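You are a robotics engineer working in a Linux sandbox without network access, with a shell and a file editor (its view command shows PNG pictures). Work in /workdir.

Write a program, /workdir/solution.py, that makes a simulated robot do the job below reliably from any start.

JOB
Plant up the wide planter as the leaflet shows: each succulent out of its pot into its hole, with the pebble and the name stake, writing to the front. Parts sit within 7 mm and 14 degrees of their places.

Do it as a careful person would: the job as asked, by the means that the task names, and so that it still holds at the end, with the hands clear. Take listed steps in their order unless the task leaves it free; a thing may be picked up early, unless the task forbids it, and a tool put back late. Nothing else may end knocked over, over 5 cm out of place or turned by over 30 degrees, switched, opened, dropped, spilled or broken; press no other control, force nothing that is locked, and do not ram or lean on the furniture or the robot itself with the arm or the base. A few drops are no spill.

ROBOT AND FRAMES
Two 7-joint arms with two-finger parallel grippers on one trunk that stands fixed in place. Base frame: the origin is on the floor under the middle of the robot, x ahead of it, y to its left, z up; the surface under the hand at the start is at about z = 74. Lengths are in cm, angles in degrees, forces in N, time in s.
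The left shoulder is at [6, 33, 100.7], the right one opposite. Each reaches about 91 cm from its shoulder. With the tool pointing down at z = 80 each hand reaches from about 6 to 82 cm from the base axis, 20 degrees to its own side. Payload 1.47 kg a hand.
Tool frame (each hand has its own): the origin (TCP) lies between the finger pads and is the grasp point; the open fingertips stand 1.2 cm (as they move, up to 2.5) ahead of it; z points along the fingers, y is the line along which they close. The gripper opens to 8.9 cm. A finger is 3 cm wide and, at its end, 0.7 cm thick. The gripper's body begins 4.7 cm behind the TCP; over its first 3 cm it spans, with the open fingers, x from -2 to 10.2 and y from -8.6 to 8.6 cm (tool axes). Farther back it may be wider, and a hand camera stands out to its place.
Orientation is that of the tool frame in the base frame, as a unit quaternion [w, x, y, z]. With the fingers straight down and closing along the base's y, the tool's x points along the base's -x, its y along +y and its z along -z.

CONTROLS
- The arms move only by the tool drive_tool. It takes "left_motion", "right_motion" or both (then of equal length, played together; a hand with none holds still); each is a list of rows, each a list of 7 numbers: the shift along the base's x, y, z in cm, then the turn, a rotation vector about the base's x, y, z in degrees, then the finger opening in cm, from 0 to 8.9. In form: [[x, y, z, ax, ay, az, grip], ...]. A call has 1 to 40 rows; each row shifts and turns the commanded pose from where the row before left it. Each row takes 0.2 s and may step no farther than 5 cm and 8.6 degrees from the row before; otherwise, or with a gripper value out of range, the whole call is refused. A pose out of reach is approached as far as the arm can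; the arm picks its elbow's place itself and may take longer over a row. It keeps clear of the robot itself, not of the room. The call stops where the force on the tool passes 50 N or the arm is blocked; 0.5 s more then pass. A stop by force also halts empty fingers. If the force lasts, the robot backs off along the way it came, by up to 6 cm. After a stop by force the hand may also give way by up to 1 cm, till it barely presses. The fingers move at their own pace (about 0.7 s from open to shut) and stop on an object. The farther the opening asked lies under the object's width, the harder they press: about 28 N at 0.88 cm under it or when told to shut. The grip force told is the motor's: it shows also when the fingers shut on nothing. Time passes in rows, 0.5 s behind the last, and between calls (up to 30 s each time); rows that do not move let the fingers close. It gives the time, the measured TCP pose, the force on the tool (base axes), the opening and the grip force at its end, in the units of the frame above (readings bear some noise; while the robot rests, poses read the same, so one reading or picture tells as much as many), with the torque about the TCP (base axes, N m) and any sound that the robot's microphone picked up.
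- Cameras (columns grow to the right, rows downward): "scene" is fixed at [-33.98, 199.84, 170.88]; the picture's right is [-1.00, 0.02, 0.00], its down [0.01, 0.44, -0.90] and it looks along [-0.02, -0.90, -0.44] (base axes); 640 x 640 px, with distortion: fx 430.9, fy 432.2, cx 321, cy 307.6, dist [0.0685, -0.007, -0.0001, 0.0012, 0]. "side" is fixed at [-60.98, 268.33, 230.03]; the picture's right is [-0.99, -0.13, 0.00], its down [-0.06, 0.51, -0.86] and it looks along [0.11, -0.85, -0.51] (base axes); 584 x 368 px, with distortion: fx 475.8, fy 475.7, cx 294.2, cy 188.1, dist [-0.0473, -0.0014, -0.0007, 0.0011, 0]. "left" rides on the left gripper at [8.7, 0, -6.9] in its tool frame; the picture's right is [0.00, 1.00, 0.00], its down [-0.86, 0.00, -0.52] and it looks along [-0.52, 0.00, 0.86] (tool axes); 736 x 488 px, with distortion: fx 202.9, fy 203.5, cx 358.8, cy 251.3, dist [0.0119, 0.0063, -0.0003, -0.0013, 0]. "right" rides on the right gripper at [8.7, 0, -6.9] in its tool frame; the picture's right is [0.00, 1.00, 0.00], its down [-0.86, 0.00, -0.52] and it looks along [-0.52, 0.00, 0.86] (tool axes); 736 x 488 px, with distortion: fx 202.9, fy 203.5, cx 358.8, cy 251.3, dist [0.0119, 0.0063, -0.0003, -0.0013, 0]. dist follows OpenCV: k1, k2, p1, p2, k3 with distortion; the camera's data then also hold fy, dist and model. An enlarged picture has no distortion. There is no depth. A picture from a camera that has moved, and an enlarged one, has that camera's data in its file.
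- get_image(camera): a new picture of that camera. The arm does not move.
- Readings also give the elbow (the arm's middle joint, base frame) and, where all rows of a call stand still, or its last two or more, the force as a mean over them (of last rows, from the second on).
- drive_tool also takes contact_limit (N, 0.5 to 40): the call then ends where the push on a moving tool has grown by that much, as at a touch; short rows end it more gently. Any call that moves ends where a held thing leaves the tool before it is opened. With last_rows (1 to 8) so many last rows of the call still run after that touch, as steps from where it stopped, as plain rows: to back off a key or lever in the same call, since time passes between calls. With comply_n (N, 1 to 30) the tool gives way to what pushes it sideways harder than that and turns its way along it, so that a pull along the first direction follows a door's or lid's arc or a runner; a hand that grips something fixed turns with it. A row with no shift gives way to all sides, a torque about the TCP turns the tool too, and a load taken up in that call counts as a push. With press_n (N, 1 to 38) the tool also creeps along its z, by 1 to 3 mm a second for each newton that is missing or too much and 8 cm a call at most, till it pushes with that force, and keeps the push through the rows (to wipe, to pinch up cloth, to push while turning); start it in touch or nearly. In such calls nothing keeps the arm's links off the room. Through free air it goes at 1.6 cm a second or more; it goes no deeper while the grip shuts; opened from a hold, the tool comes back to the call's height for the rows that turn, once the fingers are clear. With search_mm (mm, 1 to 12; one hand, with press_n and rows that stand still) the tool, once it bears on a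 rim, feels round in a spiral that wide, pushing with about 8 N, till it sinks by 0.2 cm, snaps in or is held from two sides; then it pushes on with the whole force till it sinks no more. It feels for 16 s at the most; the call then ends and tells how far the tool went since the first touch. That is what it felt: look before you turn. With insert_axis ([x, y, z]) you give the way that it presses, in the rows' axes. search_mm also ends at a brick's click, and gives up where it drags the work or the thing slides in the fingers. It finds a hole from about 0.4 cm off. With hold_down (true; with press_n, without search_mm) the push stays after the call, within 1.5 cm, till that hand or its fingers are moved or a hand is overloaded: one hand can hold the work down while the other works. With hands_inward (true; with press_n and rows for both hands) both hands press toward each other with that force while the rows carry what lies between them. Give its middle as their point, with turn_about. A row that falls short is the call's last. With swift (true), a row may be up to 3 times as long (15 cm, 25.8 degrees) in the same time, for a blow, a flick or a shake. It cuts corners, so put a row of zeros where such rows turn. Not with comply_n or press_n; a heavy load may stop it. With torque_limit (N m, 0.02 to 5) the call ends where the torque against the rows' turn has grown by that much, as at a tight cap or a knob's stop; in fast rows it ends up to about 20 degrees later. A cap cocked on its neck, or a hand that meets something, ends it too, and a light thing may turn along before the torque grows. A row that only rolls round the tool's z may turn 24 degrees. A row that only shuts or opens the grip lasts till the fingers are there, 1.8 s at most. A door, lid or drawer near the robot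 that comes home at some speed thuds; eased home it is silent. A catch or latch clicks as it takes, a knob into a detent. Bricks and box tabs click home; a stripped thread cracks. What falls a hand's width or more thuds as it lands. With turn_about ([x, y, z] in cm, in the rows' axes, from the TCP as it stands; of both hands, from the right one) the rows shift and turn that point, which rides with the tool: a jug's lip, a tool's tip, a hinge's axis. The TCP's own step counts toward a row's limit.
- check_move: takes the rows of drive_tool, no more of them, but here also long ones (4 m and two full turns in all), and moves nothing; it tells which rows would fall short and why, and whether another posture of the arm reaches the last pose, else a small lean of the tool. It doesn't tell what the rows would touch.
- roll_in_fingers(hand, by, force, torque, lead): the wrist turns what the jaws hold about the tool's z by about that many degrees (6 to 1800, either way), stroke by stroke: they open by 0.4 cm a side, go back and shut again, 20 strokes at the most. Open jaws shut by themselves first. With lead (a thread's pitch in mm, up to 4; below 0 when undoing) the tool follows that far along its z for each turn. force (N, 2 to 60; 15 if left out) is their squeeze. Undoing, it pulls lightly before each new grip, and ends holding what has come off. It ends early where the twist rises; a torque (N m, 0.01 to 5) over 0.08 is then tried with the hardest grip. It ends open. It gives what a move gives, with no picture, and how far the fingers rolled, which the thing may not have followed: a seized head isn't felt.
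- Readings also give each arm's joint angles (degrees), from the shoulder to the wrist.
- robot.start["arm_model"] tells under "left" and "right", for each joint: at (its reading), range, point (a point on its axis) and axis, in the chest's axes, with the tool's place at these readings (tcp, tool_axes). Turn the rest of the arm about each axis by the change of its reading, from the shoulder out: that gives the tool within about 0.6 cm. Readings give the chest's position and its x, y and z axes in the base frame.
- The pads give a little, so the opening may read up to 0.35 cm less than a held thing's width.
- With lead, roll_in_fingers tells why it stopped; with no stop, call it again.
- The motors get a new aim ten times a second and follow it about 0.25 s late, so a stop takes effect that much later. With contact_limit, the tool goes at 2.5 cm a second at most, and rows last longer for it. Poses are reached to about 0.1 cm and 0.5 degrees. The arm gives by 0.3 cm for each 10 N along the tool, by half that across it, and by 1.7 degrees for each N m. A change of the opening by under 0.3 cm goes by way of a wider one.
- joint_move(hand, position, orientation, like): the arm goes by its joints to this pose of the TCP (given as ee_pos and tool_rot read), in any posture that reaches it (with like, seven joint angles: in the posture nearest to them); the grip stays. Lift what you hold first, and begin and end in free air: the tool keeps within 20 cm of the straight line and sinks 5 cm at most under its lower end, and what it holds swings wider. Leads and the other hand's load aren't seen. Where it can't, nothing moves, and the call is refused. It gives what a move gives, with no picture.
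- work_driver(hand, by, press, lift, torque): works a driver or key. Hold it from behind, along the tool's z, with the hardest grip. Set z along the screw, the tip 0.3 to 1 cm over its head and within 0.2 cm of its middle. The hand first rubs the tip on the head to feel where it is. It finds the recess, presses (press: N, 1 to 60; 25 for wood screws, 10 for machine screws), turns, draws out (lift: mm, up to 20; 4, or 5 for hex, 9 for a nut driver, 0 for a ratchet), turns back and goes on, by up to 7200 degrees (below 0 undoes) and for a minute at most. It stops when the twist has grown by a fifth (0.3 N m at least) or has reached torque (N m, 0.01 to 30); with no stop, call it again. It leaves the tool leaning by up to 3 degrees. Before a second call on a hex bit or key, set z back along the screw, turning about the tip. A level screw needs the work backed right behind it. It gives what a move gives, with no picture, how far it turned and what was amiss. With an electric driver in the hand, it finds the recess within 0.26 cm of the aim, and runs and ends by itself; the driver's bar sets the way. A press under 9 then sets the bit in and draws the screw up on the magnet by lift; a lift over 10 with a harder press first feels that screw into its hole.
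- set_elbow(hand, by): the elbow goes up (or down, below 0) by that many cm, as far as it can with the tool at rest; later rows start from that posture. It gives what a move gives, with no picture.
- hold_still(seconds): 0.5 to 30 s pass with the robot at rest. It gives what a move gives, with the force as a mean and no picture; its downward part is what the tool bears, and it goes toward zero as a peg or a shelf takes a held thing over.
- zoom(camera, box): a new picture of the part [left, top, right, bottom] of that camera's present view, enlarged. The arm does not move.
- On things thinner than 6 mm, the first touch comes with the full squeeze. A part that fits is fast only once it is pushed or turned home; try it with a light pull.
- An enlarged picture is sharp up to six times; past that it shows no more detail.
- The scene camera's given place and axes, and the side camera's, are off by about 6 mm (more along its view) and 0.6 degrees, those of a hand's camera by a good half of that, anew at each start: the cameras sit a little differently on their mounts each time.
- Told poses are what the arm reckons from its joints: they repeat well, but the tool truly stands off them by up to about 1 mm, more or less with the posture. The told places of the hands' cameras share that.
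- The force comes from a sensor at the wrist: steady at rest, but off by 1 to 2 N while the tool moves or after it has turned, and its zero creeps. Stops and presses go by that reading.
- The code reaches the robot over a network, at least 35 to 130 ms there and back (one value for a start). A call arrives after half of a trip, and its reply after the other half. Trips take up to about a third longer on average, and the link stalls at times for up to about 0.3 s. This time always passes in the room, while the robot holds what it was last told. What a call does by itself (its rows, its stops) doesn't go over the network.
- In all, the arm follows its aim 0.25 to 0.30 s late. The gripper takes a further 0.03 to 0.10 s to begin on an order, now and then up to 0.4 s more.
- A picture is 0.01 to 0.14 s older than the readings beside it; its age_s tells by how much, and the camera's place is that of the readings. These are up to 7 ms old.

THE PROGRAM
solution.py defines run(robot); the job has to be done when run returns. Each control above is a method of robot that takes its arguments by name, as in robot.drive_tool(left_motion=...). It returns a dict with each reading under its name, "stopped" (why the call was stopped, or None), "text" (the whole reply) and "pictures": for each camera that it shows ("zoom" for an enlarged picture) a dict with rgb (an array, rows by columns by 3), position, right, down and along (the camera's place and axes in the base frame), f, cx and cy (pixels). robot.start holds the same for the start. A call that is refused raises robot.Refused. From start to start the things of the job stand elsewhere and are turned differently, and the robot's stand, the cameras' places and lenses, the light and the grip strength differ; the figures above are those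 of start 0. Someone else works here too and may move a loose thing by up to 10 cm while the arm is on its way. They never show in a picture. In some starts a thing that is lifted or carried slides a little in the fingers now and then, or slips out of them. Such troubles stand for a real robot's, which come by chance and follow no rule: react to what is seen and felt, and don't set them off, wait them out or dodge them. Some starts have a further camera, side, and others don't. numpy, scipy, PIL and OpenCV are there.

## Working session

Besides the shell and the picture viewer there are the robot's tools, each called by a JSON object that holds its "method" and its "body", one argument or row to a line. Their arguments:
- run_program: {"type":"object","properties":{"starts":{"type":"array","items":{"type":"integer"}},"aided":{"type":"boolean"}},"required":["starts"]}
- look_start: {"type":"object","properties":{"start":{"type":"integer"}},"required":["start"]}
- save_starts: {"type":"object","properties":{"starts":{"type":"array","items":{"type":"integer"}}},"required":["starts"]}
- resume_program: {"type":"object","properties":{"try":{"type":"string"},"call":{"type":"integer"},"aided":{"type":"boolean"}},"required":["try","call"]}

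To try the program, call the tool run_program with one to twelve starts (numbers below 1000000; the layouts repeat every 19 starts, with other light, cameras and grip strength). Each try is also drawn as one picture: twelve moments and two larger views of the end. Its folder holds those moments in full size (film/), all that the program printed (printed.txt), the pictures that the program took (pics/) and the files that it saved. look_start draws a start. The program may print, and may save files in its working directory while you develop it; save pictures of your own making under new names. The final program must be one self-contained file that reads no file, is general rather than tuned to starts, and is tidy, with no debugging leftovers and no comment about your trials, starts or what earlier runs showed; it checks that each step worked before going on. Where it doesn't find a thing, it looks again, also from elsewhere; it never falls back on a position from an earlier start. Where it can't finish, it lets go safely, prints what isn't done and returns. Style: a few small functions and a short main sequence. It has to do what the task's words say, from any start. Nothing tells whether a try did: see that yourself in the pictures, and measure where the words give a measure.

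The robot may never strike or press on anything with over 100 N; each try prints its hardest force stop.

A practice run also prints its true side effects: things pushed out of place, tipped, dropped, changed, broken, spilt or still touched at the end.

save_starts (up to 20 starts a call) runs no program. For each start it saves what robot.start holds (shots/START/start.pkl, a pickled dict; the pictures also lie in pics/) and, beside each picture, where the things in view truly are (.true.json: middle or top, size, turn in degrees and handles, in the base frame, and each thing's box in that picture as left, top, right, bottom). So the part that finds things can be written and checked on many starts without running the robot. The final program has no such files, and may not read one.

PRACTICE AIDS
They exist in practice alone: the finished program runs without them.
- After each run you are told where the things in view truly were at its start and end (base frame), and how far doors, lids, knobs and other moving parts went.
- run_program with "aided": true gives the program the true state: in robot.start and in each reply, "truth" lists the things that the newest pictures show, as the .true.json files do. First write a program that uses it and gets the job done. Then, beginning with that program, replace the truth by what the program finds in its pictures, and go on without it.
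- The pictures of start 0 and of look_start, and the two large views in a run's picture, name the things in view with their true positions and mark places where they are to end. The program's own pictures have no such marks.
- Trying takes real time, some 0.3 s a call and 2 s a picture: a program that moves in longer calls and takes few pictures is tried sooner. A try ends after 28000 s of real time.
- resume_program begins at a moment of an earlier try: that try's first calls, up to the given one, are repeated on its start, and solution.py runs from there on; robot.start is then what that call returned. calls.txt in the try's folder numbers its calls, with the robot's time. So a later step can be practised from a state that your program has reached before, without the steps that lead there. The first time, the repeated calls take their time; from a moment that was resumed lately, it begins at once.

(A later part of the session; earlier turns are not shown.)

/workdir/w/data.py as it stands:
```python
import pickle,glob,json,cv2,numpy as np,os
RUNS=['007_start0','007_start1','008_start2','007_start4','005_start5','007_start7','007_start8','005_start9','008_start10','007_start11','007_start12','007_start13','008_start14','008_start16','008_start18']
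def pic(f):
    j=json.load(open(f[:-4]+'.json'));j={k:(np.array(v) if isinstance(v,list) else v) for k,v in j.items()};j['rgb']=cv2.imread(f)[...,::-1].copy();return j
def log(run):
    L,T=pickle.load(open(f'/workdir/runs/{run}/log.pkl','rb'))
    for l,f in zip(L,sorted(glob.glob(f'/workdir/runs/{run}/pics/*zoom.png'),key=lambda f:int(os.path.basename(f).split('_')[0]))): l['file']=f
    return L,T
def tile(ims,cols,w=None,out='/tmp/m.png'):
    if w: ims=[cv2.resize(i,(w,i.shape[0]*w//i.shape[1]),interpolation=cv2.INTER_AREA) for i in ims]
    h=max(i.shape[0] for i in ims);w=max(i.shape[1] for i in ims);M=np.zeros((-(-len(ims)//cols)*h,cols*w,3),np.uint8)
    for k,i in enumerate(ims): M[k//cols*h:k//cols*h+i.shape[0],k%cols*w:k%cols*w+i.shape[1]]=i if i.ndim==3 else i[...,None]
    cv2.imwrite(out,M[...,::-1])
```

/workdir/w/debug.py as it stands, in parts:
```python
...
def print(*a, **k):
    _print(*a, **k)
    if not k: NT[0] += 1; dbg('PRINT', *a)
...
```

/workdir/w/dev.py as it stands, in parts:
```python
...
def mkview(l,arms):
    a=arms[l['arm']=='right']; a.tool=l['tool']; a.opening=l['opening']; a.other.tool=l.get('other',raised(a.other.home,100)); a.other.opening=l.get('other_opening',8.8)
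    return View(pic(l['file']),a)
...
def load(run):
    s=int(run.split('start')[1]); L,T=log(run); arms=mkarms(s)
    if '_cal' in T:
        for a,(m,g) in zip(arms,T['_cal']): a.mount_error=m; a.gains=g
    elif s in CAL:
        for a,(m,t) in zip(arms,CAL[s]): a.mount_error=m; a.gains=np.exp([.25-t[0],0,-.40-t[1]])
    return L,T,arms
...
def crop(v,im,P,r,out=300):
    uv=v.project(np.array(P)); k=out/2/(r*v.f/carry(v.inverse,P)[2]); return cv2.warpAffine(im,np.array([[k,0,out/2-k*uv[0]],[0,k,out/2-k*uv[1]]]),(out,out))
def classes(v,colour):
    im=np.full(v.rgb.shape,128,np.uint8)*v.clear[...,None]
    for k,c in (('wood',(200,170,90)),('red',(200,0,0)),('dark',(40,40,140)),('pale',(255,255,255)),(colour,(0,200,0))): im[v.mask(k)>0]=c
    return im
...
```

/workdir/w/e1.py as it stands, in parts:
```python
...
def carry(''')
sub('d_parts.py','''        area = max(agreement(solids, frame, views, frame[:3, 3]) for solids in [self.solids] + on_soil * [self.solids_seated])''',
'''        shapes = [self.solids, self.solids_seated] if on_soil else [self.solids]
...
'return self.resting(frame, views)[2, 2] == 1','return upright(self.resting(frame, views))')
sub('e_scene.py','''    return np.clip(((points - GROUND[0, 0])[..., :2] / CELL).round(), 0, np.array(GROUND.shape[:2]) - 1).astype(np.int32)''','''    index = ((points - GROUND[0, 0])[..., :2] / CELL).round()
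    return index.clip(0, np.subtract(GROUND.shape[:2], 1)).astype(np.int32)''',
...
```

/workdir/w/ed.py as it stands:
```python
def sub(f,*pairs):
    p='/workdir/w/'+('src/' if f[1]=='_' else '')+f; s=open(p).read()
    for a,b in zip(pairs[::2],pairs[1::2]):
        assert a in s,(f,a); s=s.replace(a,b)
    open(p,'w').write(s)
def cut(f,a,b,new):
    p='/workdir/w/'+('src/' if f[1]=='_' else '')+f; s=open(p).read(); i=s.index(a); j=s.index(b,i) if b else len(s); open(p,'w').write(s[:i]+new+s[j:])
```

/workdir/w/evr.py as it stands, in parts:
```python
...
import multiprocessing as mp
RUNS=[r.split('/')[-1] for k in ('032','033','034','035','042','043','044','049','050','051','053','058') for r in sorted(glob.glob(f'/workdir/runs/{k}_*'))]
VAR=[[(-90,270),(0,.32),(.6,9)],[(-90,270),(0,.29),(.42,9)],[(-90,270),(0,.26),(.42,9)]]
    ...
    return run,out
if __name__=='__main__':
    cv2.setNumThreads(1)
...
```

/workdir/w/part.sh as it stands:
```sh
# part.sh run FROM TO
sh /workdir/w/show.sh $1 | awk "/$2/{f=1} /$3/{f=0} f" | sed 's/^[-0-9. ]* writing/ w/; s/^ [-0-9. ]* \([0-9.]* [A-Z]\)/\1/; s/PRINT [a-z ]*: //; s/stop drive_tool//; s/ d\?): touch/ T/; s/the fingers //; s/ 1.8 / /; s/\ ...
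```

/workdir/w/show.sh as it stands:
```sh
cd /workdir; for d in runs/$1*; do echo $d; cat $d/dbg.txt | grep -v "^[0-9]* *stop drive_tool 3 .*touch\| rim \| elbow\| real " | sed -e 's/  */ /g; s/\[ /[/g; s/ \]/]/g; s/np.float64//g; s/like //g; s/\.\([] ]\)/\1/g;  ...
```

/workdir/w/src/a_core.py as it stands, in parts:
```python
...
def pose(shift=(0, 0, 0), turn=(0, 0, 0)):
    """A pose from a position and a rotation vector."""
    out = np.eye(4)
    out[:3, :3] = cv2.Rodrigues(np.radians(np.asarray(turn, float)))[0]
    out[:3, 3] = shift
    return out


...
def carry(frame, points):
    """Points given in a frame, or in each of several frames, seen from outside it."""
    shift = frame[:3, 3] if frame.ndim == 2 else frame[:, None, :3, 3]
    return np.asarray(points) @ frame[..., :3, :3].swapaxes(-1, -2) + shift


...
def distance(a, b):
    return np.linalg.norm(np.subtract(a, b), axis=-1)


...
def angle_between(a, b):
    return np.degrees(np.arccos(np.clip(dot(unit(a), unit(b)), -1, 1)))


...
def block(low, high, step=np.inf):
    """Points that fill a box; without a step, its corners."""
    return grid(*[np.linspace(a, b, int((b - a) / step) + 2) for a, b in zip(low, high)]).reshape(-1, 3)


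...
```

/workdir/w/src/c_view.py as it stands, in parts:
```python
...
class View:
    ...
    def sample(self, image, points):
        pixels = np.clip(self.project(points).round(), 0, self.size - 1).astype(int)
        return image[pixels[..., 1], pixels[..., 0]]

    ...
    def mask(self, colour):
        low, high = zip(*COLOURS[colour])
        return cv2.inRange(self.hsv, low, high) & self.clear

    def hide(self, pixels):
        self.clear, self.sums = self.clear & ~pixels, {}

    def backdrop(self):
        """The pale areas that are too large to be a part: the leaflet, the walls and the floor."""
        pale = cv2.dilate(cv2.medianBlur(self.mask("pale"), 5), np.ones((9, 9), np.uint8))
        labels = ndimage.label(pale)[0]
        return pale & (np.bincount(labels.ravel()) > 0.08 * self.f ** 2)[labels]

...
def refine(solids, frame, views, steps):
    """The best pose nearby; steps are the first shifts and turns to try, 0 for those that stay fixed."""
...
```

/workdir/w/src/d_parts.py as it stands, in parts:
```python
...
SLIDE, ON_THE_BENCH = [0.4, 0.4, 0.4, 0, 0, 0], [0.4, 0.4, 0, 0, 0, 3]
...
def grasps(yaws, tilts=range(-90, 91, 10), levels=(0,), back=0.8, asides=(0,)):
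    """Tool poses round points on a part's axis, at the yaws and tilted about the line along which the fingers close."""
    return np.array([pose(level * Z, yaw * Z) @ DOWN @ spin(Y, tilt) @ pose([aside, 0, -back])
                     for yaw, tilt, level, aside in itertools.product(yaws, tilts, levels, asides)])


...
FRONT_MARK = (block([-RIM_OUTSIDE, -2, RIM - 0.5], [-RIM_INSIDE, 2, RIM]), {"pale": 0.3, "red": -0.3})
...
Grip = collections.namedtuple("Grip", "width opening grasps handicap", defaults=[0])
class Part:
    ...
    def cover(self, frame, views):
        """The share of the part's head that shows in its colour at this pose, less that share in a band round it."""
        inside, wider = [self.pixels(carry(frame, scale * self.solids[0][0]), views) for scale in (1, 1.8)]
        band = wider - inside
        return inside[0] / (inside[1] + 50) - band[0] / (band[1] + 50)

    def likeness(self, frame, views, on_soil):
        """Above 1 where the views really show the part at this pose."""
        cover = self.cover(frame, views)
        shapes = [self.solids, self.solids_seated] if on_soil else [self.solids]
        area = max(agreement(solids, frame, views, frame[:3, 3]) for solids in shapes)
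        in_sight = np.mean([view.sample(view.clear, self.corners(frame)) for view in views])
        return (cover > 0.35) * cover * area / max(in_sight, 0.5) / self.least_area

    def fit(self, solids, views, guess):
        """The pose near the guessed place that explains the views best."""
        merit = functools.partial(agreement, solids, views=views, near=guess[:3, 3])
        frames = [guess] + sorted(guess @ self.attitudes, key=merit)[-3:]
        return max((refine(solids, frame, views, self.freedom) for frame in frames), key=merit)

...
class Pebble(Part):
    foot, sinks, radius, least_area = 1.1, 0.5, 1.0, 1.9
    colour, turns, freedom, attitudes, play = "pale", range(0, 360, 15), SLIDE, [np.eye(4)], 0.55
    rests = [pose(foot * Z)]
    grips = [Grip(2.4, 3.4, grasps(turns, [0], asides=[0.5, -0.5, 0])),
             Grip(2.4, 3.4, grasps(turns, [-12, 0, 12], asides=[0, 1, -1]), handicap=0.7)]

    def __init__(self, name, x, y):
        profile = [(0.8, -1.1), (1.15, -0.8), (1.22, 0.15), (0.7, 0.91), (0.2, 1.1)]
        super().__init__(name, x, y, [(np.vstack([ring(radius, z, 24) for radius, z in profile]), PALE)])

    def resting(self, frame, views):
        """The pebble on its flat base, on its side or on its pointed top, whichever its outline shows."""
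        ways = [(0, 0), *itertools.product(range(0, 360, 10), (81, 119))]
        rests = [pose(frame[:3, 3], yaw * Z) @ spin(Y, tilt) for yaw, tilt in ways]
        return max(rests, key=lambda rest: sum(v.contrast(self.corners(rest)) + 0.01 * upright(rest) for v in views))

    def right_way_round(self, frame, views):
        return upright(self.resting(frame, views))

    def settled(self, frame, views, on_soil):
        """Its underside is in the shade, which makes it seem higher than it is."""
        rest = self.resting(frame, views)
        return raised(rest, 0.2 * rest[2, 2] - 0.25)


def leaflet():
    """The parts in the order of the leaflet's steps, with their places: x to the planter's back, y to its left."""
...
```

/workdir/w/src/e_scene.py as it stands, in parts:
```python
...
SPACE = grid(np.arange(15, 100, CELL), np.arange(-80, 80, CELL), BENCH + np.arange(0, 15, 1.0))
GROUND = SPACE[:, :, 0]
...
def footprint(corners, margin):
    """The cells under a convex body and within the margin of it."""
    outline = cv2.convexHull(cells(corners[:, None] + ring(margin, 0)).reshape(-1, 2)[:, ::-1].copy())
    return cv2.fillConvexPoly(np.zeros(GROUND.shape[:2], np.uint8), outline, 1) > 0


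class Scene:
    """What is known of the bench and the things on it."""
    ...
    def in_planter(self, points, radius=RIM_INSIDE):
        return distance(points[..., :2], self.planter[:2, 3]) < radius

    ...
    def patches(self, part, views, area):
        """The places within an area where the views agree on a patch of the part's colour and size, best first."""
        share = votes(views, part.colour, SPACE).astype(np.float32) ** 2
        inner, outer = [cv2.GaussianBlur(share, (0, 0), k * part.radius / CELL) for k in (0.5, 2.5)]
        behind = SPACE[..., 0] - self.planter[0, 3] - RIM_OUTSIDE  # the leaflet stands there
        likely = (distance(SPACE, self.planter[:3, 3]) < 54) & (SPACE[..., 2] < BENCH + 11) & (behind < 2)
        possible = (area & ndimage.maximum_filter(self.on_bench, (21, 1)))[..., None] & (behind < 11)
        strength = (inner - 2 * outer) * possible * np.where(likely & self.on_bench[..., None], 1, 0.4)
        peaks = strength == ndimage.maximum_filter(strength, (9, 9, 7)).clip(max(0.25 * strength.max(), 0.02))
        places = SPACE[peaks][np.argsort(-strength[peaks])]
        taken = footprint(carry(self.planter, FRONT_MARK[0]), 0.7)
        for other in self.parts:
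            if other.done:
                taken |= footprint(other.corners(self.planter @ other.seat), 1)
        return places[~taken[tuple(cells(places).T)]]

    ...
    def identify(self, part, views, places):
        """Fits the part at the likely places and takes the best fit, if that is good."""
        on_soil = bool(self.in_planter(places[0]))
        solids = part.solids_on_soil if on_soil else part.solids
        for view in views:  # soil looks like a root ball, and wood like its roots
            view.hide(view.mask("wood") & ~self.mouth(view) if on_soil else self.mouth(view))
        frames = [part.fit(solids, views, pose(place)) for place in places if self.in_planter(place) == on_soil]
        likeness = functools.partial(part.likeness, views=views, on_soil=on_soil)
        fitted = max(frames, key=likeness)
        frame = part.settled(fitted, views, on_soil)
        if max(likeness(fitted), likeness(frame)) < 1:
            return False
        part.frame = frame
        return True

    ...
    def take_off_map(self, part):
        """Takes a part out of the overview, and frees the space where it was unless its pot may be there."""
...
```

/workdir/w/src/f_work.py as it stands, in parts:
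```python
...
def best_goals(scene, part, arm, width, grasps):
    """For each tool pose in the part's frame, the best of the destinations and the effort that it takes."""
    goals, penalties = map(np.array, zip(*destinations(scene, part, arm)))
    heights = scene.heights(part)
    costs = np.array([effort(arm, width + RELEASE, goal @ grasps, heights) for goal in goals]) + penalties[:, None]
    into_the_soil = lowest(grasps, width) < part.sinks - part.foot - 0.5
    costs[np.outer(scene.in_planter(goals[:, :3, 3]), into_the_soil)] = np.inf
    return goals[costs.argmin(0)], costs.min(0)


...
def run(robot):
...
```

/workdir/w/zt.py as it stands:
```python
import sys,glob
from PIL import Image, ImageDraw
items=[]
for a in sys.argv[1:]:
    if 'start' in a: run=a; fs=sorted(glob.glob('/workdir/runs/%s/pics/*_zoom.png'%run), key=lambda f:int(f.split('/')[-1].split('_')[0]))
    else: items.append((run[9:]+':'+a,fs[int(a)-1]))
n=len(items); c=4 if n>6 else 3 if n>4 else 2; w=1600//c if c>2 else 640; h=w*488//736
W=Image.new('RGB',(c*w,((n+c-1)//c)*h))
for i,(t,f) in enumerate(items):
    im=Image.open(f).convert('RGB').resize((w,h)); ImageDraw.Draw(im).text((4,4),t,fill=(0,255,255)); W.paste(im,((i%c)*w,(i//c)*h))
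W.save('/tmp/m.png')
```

View /tmp/m.png

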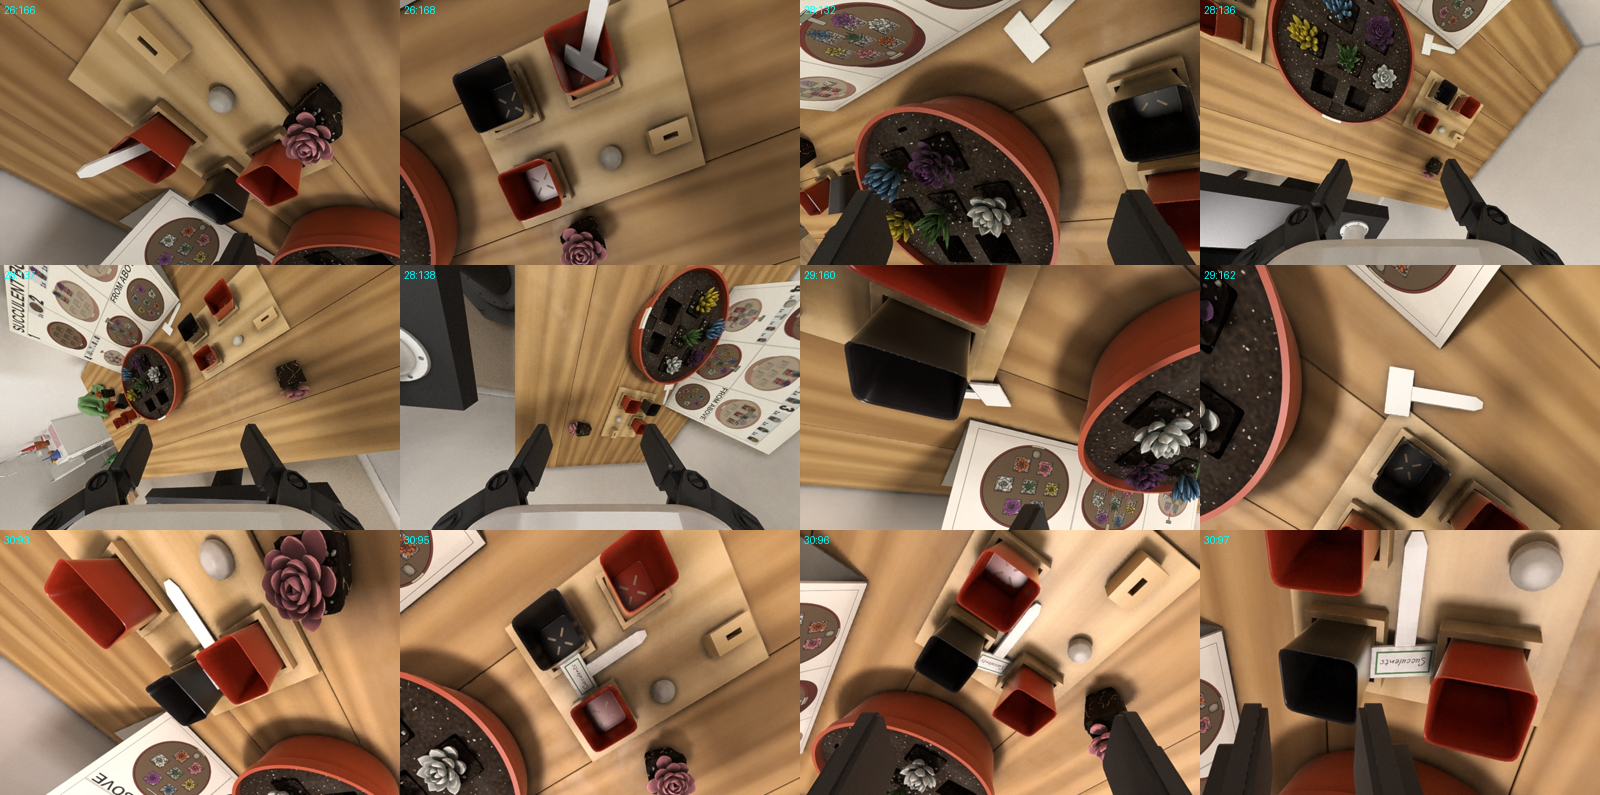

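```bash
cd /workdir; echo == 21; sh w/part.sh 063_start21 "WHITE" "GOLDEN" | sed 's/seated [a-z ]* False[^]]*\] [^]]*\] [^]]*\]//g; s/err \[[^]]*\]//' | cut -c1-170; echo == 25;  sh w/part.sh 063_start25 "DWARF" "GOLDEN" | cut -c1-190; sh w/part.sh 063_start25 "COPPER" "PINK" | cut -c1-100
```

```text
== 21
3.356 WHITE [64.1 35.4 82]  tilt 0/0 yaw -1 1.05 grasp left 4.6 [64.1 35.4 83.2 0 0 -0 134.2] [0] cov .52 57 gripped 4.8 weight .7  gripped .0
58 DROPPED .08 [-1.4 27.7 4.6] 59
7.366 WHITE [56.3 31.7 80]  tilt 59/59 yaw 4 1.8
66 WHITE [56.3 31.7 80]  tilt 59/59 yaw 4 grasp left 4.6 [55.7 31.9 80.7 -14.1 -47.6 0 135.3] [14.89]
67 met something
7.271 WHITE [56.3 31.8 80]  tilt 58/59 yaw 7 grasp left 4.2 [59.5 30.6 80.8 -2.1 13.2 0 160.8] [10.03] cov .70 72  4 [59.47, 30.66, 83.35] : touch 
72 met something
7.276 WHITE [56.3 31.8 80]  tilt 59/59 yaw 2 grasp left 4.6 [55.7 31.9 80.7 -13.9 -47.7 0 134.6] [14.9] cov .66 77  4 [55.73, 32.07, 83.6] : touch 
77 met something
7.381 WHITE [56.3 31.7 79.9]  tilt 59/59 yaw 3 grasp left 4.2 [59.5 30.6 80.8 .1 11.8 -0 160.5] [8.98] cov .69 82  4 [59.51, 30.56, 83.2] : touch 
82 met something
7.386 WHITE [56.3 31.7 80]  tilt 59/59 yaw 2 grasp left 4.2 [60.9 30 80.8 .8 12 -0 160] [12.13] cov .66 87  4 [60.9, 29.98, 83.15] : touch 
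87 met something
7.391 WHITE [56.3 31.7 80]  tilt 59/59 yaw 4 grasp left 4.6 [56 31.8 80.9 -9.9 -16.5 0 162] [17.09] cov .38 92  4 [56.08, 31.83, 83.68] : touch 
92 met something
6.996 WHITE [55.9 31.4 79.8]  tilt 63/64 yaw 3 grasp left 4.2 [59.2 30.5 80.6 .4 7 -0 163.8] [5.78] cov .66 97  3 [59.24, 30.44, 82.55] : touch 
97 met something
5.6101 DWARF [48 32.4 80.8]  tilt 0/0 yaw 0 grasp left 4.6 [48 32.4 81.6 -0 0 0 185.2] [0] cov .50 102 gripped 4.12 weight .6  gripped .0
103 DROPPED .64 [-9.5 -2.4 8.9] 76
103 dropped   
107 DWARF not at [55.42 13.67 79] 1.8
117 DWARF not at [48 1.5 84] 1.8
.7121 DWARF not at [72.5 45 75] 1.05
1.2129 DWARF not at [47.11 68.09 91.69] 1.05
129 DWARF not at [41 64.5 76] 1.05
.6139 DWARF not at [74 44 84] 1.8
.0143 DWARF not at [71 43.5 88] 1.8
.0157 DWARF not at [74.88 64.44 94.85] 1.05
157 DWARF not at [74 54.5 83] 1.05
157 it is nowhere to be seen
== 25
5.669 DWARF [82.5 35.5 80.9] err [-.03 -.07 .08] tilt 0/0 yaw 1 grasp left 4.6 [82.2 35.5 81.8 0 -20 0 180] [.89] cov .59 70 gripped 4.0 weight 1.3  gripped .0
71 DROPPED .26 [9.2 28.6 2.6] 84
8.379 DWARF [78.2 39.1 77.1] err [.04 -.1 .28] tilt 84/84 yaw 0 1.8
79 DWARF [78.2 39.1 77.1] err [.04 -.1 .28] tilt 84/84 yaw 0 grasp left 4.6 [78.1 39.3 77.9 -11.9 -9.3 0 282.9] [46.34] gripped .0
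79 dragged 
93 planter [69.47 8.45] -.07 [69.5, 8.5, 77.9]
8.4101 DWARF [78.2 39.1 77.1] err [.04 -.12 .25] tilt 85/84 yaw -1 1.8
101 DWARF [78.2 39.1 77.1] err [.04 -.12 .25] tilt 85/84 yaw -1 grasp left 4.6 [78.1 39.3 77.9 -12.8 -9.3 0 282] [48.29] gripped .0
101 dragged 
115 planter [69.48 8.44] .08 [69.5, 8.5, 77.9]
9.4123 DWARF [78.3 39.2 77] err [.06 -.02 .18] tilt 83/84 yaw -0 1.8
123 DWARF [78.3 39.2 77] err [.06 -.02 .18] tilt 83/84 yaw -0 grasp left 4.6 [78.2 39.1 77.8 8.3 -6.1 0 282.3] [32.31] cov .80 124  4 [78.24, 39.02, 83.23] : touch 
124 met something
8.5128 DWARF [78.3 39.1 77] err [.05 -.11 .23] tilt 85/84 yaw -1 grasp left 4.6 [78.1 39.3 77.9 -13.4 -8.9 0 281.2] [46.17] gripped .0
128 dragged 
142 planter [69.46 8.45] -.09 [69.5, 8.5, 77.9]
8.6150 DWARF [78.3 39.2 77.1] err [.04 -.12 .24] tilt 84/84 yaw -18 1.8
150 DWARF [78.3 39.2 77.1] err [.04 -.12 .24] tilt 84/84 yaw -18 grasp left 4.6 [78.2 39.1 77.9 7.7 -6.7 0 280.6] [38.61] cov .77 151  4 [78.27, 39.18, 83.2] : touch 
151 met something
8.6155 DWARF [78.4 39.2 77.1] err [.06 -.13 .28] tilt 84/84 yaw -1 grasp left 4.6 [78.2 39.4 77.9 -12.2 -9.6 0 279.1] [48.27] gripped .0
155 dragged 
169 planter [69.47 8.43] -.26 [69.5, 8.5, 77.9]
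8.6177 DWARF [78.4 39.3 77.1] err [.05 -.1 .25] tilt 84/84 yaw 0 1.8
177 DWARF [78.4 39.3 77.1] err [.05 -.1 .25] tilt 84/84 yaw 0 grasp left 4.6 [78.3 39.4 77.9 -12.7 -8.8 0 277.9] [49.92] cov .72 178  4 [78.29, 39.44, 82.96] : touch 
178 met something
.0283 COPPER not at [73.5 31.5 82] 1.05
295 it is nowhere to be seen
```

```bash
cd /workdir; python w/zt.py 063_start21 65 114 116 117 063_start25 76 78 79 280 281 282 283; grep -n "^79 \|^101 " runs/063_start25/dbg.txt | cut -c1-150 | grep "stop\|dragged"; grep "^128 \|^101 \|^155 " runs/063_start30/dbg.txt | cut -c1-150 | grep "stop\|dragged"
```

```text
64:79     stop drive_tool 3 [78.51, 34.67, 81.73] ): touch 
65:79 dragged [array([ 87.9,  36.2,  81.4,   0.1, -33.2,   0. , 180. ])]
73:101     stop drive_tool 3 [78.44, 34.66, 81.8] ): touch 
74:101 dragged [array([ 87.8,  36.3,  81.4,  -0. , -32.9,   0. , 180.4])]
101     stop drive_tool 3 [64.78, -33.74, 78.41] d): touch 
101 dragged [array([ 63.1, -43.1,  78. ,  -0. ,   0.1,   0. , 180. ])]
128     stop drive_tool 3 [64.14, -34.98, 78.29] d): touch 
128 dragged [array([ 62.5, -44.4,  77.9,  -0.1,  -0.1,   0. , 239.5])]
155     stop drive_tool 3 [63.09, -34.39, 78.18] d): touch 
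155 dragged [array([ 63.1, -44. ,  77.7,  -0.4,   0. ,   0. , 210. ])]
```

View /tmp/m.png

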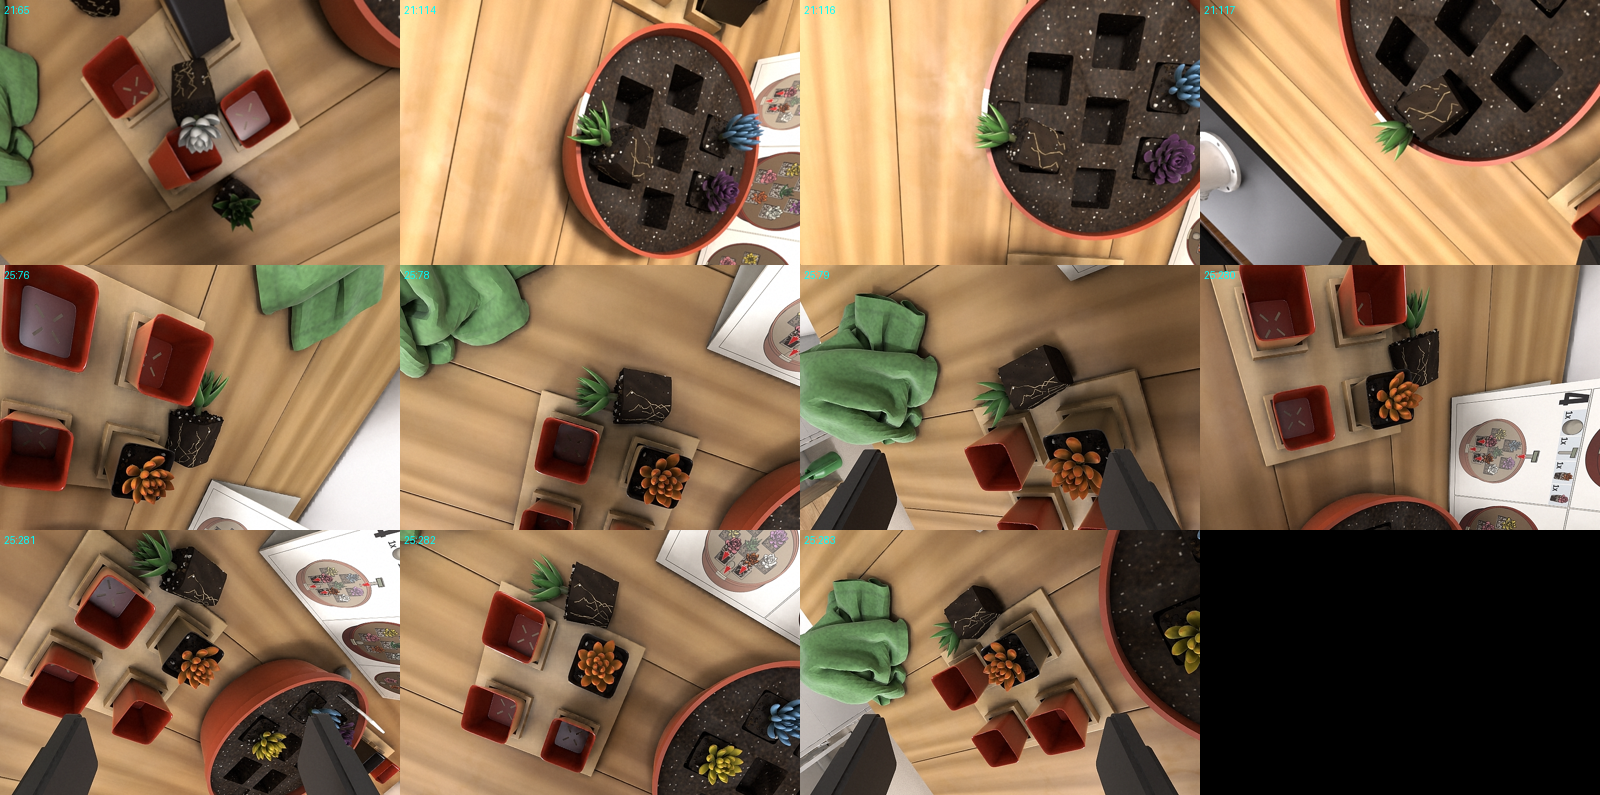

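```bash
cd /workdir/w; grep -h "survey" ../runs/063_start25/dbg.txt | sed 's/survey ends.*\] \[array/ /; s/array//g; s/[()]//g; s/  */ /g' | tr '\n' ';'; echo; cat > t1.py <<'E'
from dev import *
L,T,arms=load('063_start25')
print([a.gains for a in arms])
P=np.array([73.2,31.6,81.8]); vs=[mkview(l,arms) for l in L[279:283]]
rows=[np.hstack([crop(v,v.rgb,P,6,190) for v in vs]+[crop(v,classes(v,'copper'),P,6,190) for v in vs])]
cv2.imwrite('/tmp/m.png',np.vstack(rows)[...,::-1])
for v in vs: print(np.percentile(v.sample(v.hsv,P+block([-1.2,-1.2,0],[1.2,1.2,.5],.1)),[10,50,90],axis=0).T.round(2).ravel())
s=Scene.__new__(Scene); s.arms=arms; s.planter=T['_planter']; s.parts=leaflet(); c=s.planter[:3,3]; s.holder=None
s.on_bench=(GROUND[...,0]>c[0]-36)&(abs(GROUND[...,1]-c[1])<61); p=s.parts[7]
pl=s.patches(p,vs,distance(GROUND[...,:2],P[:2])<9)[:3]; print(pl)
for x in pl:
    F=p.fit(p.solids,vs,pose(x)); print(F[:3,3],angle_between(F[:3,2],Z),p.cover(F,vs),p.likeness(F,vs,False))
E
python t1.py
```

```text
6 [1.01, 1. , 0.94], [0.94, 1. , 0.98]];30 [1. , 1. , 0.95], [0.94, 1. , 0.98]];85 [1. , 1. , 0.95], [0.94, 1. , 0.98]];107 [1. , 1. , 0.95], [0.93, 1. , 0.99]];134 [1.01, 1. , 0.94], [0.93, 1. , 0.99]];161 [0.99, 1. , 0.95], [0.94, 1. , 0.98]];231 [1.01, 1. , 0.94], [0.94, 1. , 0.99]];249 [1. , 1. , 0.95], [0.94, 1. , 0.98]];267 [0.99, 1. , 0.95], [0.93, 1. , 0.99]];289 [0.99, 1. , 0.95], [0.94, 1. , 0.98]];295 [1. , 1. , 0.95], [0.93, 1. , 0.99]];
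[array([0.78, 0.78, 0.74]), array([0.73, 0.78, 0.77])]
[20.74 25.43 29.66  0.71  0.78  0.86  0.3   0.68  1.28]
[20.29 24.44 28.91  0.66  0.77  0.86  0.3   0.61  1.07]
[20.65 25.54 29.46  0.7   0.79  0.85  0.38  0.59  1.  ]
[19.05 23.5  27.    0.67  0.78  0.87  0.26  0.62  0.96]
[[73.  31.5 83. ]]
[75.15 33.6  76.29] 89.36981674354088 -0.038825446211189135 -0.0
```

View /tmp/m.png

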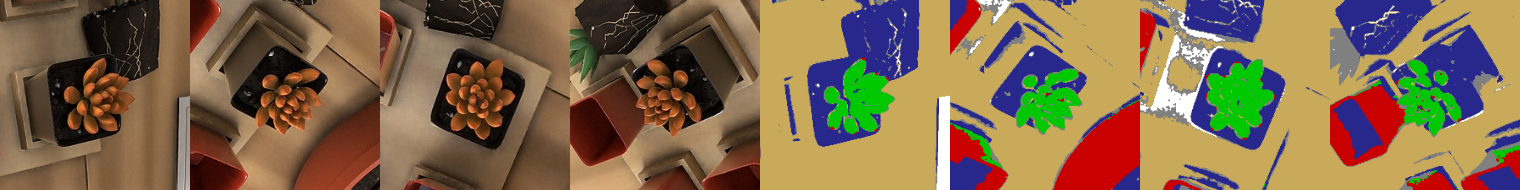

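```bash
cd /workdir/w; python - <<'E'
from ed import *
sub('d_parts.py', "        return (cover > 0.35) * cover * area / max(in_sight, 0.5) / self.least_area", "        return cover * area / max(in_sight, 0.5) / self.least_area if cover > 0.35 else -np.inf",
"""asides=[0, 1, -1]), handicap=0.7)]""", """asides=[0, 1, -1]), handicap=0.7),
             Grip(2.4, 3.4, grasps([0, 180], range(-130, 131, 10)), handicap=0.7)]""")
sub('e_scene.py', """        frames = [part.fit(solids, views, pose(place)) for place in places if self.in_planter(place) == on_soil]
        likeness = functools.partial(part.likeness, views=views, on_soil=on_soil)
        fitted = max(frames, key=likeness)
""", """        guesses = [pose(place) for place in places if self.in_planter(place) == on_soil]
        likeness = functools.partial(part.likeness, views=views, on_soil=on_soil)
        fitted = max((part.fit(solids, views, guess) for guess in guesses), key=likeness)
        if likeness(fitted) < 0:  # the fit may have strayed to another plant's root ball
            fitted = refine(solids[:1], guesses[0], views, SLIDE)
""", """        taken = footprint(carry(self.planter, FRONT_MARK[0]), 0.7)
""", """        taken = footprint(carry(self.planter, FRONT_MARK[0]), 0.7) & (part.colour == "pale")
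""")
E
diff src_bak_058/d_parts.py src/d_parts.py | grep -n "Grip(2.4\|grasps(\[0, 180\])"; cat > evs.py <<'E'
# ranks of the true place among the overview's candidates, for weightings of the votes
from dev import *
import multiprocessing as mp
RUNS=[r.split('/')[-1] for k in ('043','051','063','058','062','053','050') for r in sorted(glob.glob(f'/workdir/runs/{k}_*'))]
VAR=[(1,1,.5),(1.5,.5,.5),(2.5,.5,1),(2.5,.3,1.5)]
_votes=votes; W=[None]
def votes(views,colour,points):
    if points is not SPACE or W[0] is None: return _votes(views,colour,points)
    c,w,n=CACHE[colour],CACHE['wood'],CACHE['any']; a,b,k=W[0]
    return c/(c+a*w+b*np.maximum(n-c-w,0)+k)
def one(run):
    global CACHE
    L,T,arms=load(run)
    s=Scene.__new__(Scene); s.arms=arms; s.planter=T['_planter']; s.parts=leaflet(); c=s.planter[:3,3]; s.holder=None
    s.on_bench=(GROUND[...,0]>c[0]-36)&(abs(GROUND[...,1]-c[1])<61); s.filled=np.ones(SPACE.shape[:3],bool)
    out=[]; names=[p.name for p in s.parts]
    def rank(p,ov,P,tag):
        global CACHE
        CACHE={k:sum(v.sample(v.mask(k),SPACE) for v in ov).astype(np.float32) for k in (p.colour,'wood','any')}
        if p.colour=='copper': CACHE['wood']=sum(v.sample(v.mask('wood')&~v.mask('copper'),SPACE) for v in ov).astype(np.float32)
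        r=[]
        for W[0] in VAR:
            k=np.flatnonzero(distance(s.patches(p,ov,True)[:,:2],P[:2])<6); r.append(int(k[0]) if len(k) else 99)
        W[0]=None; out.append((run[9:],tag,p.name[:4],r))
    if run[:3] in ('043','051','063'):
        seen=collections.Counter()
        for i in range(6,len(L)-6):
            if L[i]['tag']=='survey' and L[i-1]['tag']!='survey' and L[i]['part'] in L[i+5]['T']:
                k=names.index(L[i]['part']); p=s.parts[k]; Ti=L[i+5]['T']; seen[k]+=1
                if seen[k]>2: continue
                for q in s.parts: q.done=q is not p and q.name in Ti and distance(Ti[q.name]['centre'][:2],(s.planter@q.seat)[:2,3])<1
                ov=[mkview(l,arms) for l in L[i:i+6]]
                for v in ov: v.hide(v.backdrop())
                rank(p,ov,np.array(Ti[p.name]['centre']),i)
    else:
        s.overview=ov=[mkview(l,arms) for l in L[:6]]
        for v in ov: v.hide(v.backdrop())
        for p in s.parts[:7]:
            idx=[i for i,l in enumerate(L) if l['part']==p.name and l['tag']=='pick_up' and 'F' in l]
            if not idx: continue
            p.frame=L[idx[0]]['F']
            if p.name[0] in 'wnrd': rank(p,ov,p.frame[:3,3],0)
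            s.take_off_map(p); p.done=True
    return out
if __name__=='__main__':
    cv2.setNumThreads(1)
    R=sum(mp.Pool(2).map(one,RUNS,1),[])
    for tag in (0,1):
        for n in sorted({r[2] for r in R}):
            A=np.array([r[3] for r in R if r[2]==n and bool(r[1])==tag])
            if len(A) and A.max(): print(tag,n,len(A),'mean',A.clip(0,9).mean(0),'miss',(A>2).sum(0))
    print([r for r in R if r[1] and max(r[3])>2])
E
export OMP_NUM_THREADS=1 OPENBLAS_NUM_THREADS=1; time timeout 560 python evs.py 2>&1 | tail -18 | tr -d "'"
```

```text
24:<     grips = [Grip(2.4, 3.4, np.vstack([grasps(turns, [0]) @ pose(X / 2), grasps(turns, [0]) @ pose(-X / 2),
25:<                                        grasps(turns, [-15, 15]), grasps([0, 180])]))]
27:>     grips = [Grip(2.4, 3.4, grasps(turns, [0], asides=[0.5, -0.5, 0])),
28:>              Grip(2.4, 3.4, grasps(turns, [-12, 0, 12], asides=[0, 1, -1]), handicap=0.7),
29:>              Grip(2.4, 3.4, grasps([0, 180], range(-130, 131, 10)), handicap=0.7)]
  File "/workdir/w/data.py", line 6, in log
    L,T=pickle.load(open(f/workdir/runs/{run}/log.pkl,rb))
                    ~~~~^^^^^^^^^^^^^^^^^^^^^^^^^^^^^^^^^^^^^
FileNotFoundError: [Errno 2] No such file or directory: /workdir/runs/051_start1/log.pkl
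"""

The above exception was the direct cause of the following exception:

Traceback (most recent call last):
  File "/workdir/w/evs.py", line 47, in <module>
    R=sum(mp.Pool(2).map(one,RUNS,1),[])
          ~~~~~~~~~~~~~~^^^^^^^^^^^^
FileNotFoundError: [Errno 2] No such file or directory: /workdir/runs/051_start1/log.pkl
real	5m0.580s
user	8m33.440s
sys	1m10.297s
```

```bash
cd /workdir; cat w/build.sh; wc -l w/src/*; sh w/build.sh; ls runs | tail -5
```

```text
cd /workdir; if [ "$1" = final ]; then cat w/src/*.py > solution.py; else cat w/src/*.py w/debug.py > solution.py; fi; python -m py_compile solution.py; wc -l w/src/*.py | tail -1
  129 w/src/a_core.py
  291 w/src/b_arm.py
  184 w/src/c_view.py
  206 w/src/d_parts.py
  213 w/src/e_scene.py
  291 w/src/f_work.py
 1314 total
 1314 total
063_start25
063_start26
063_start28
063_start29
063_start30
```

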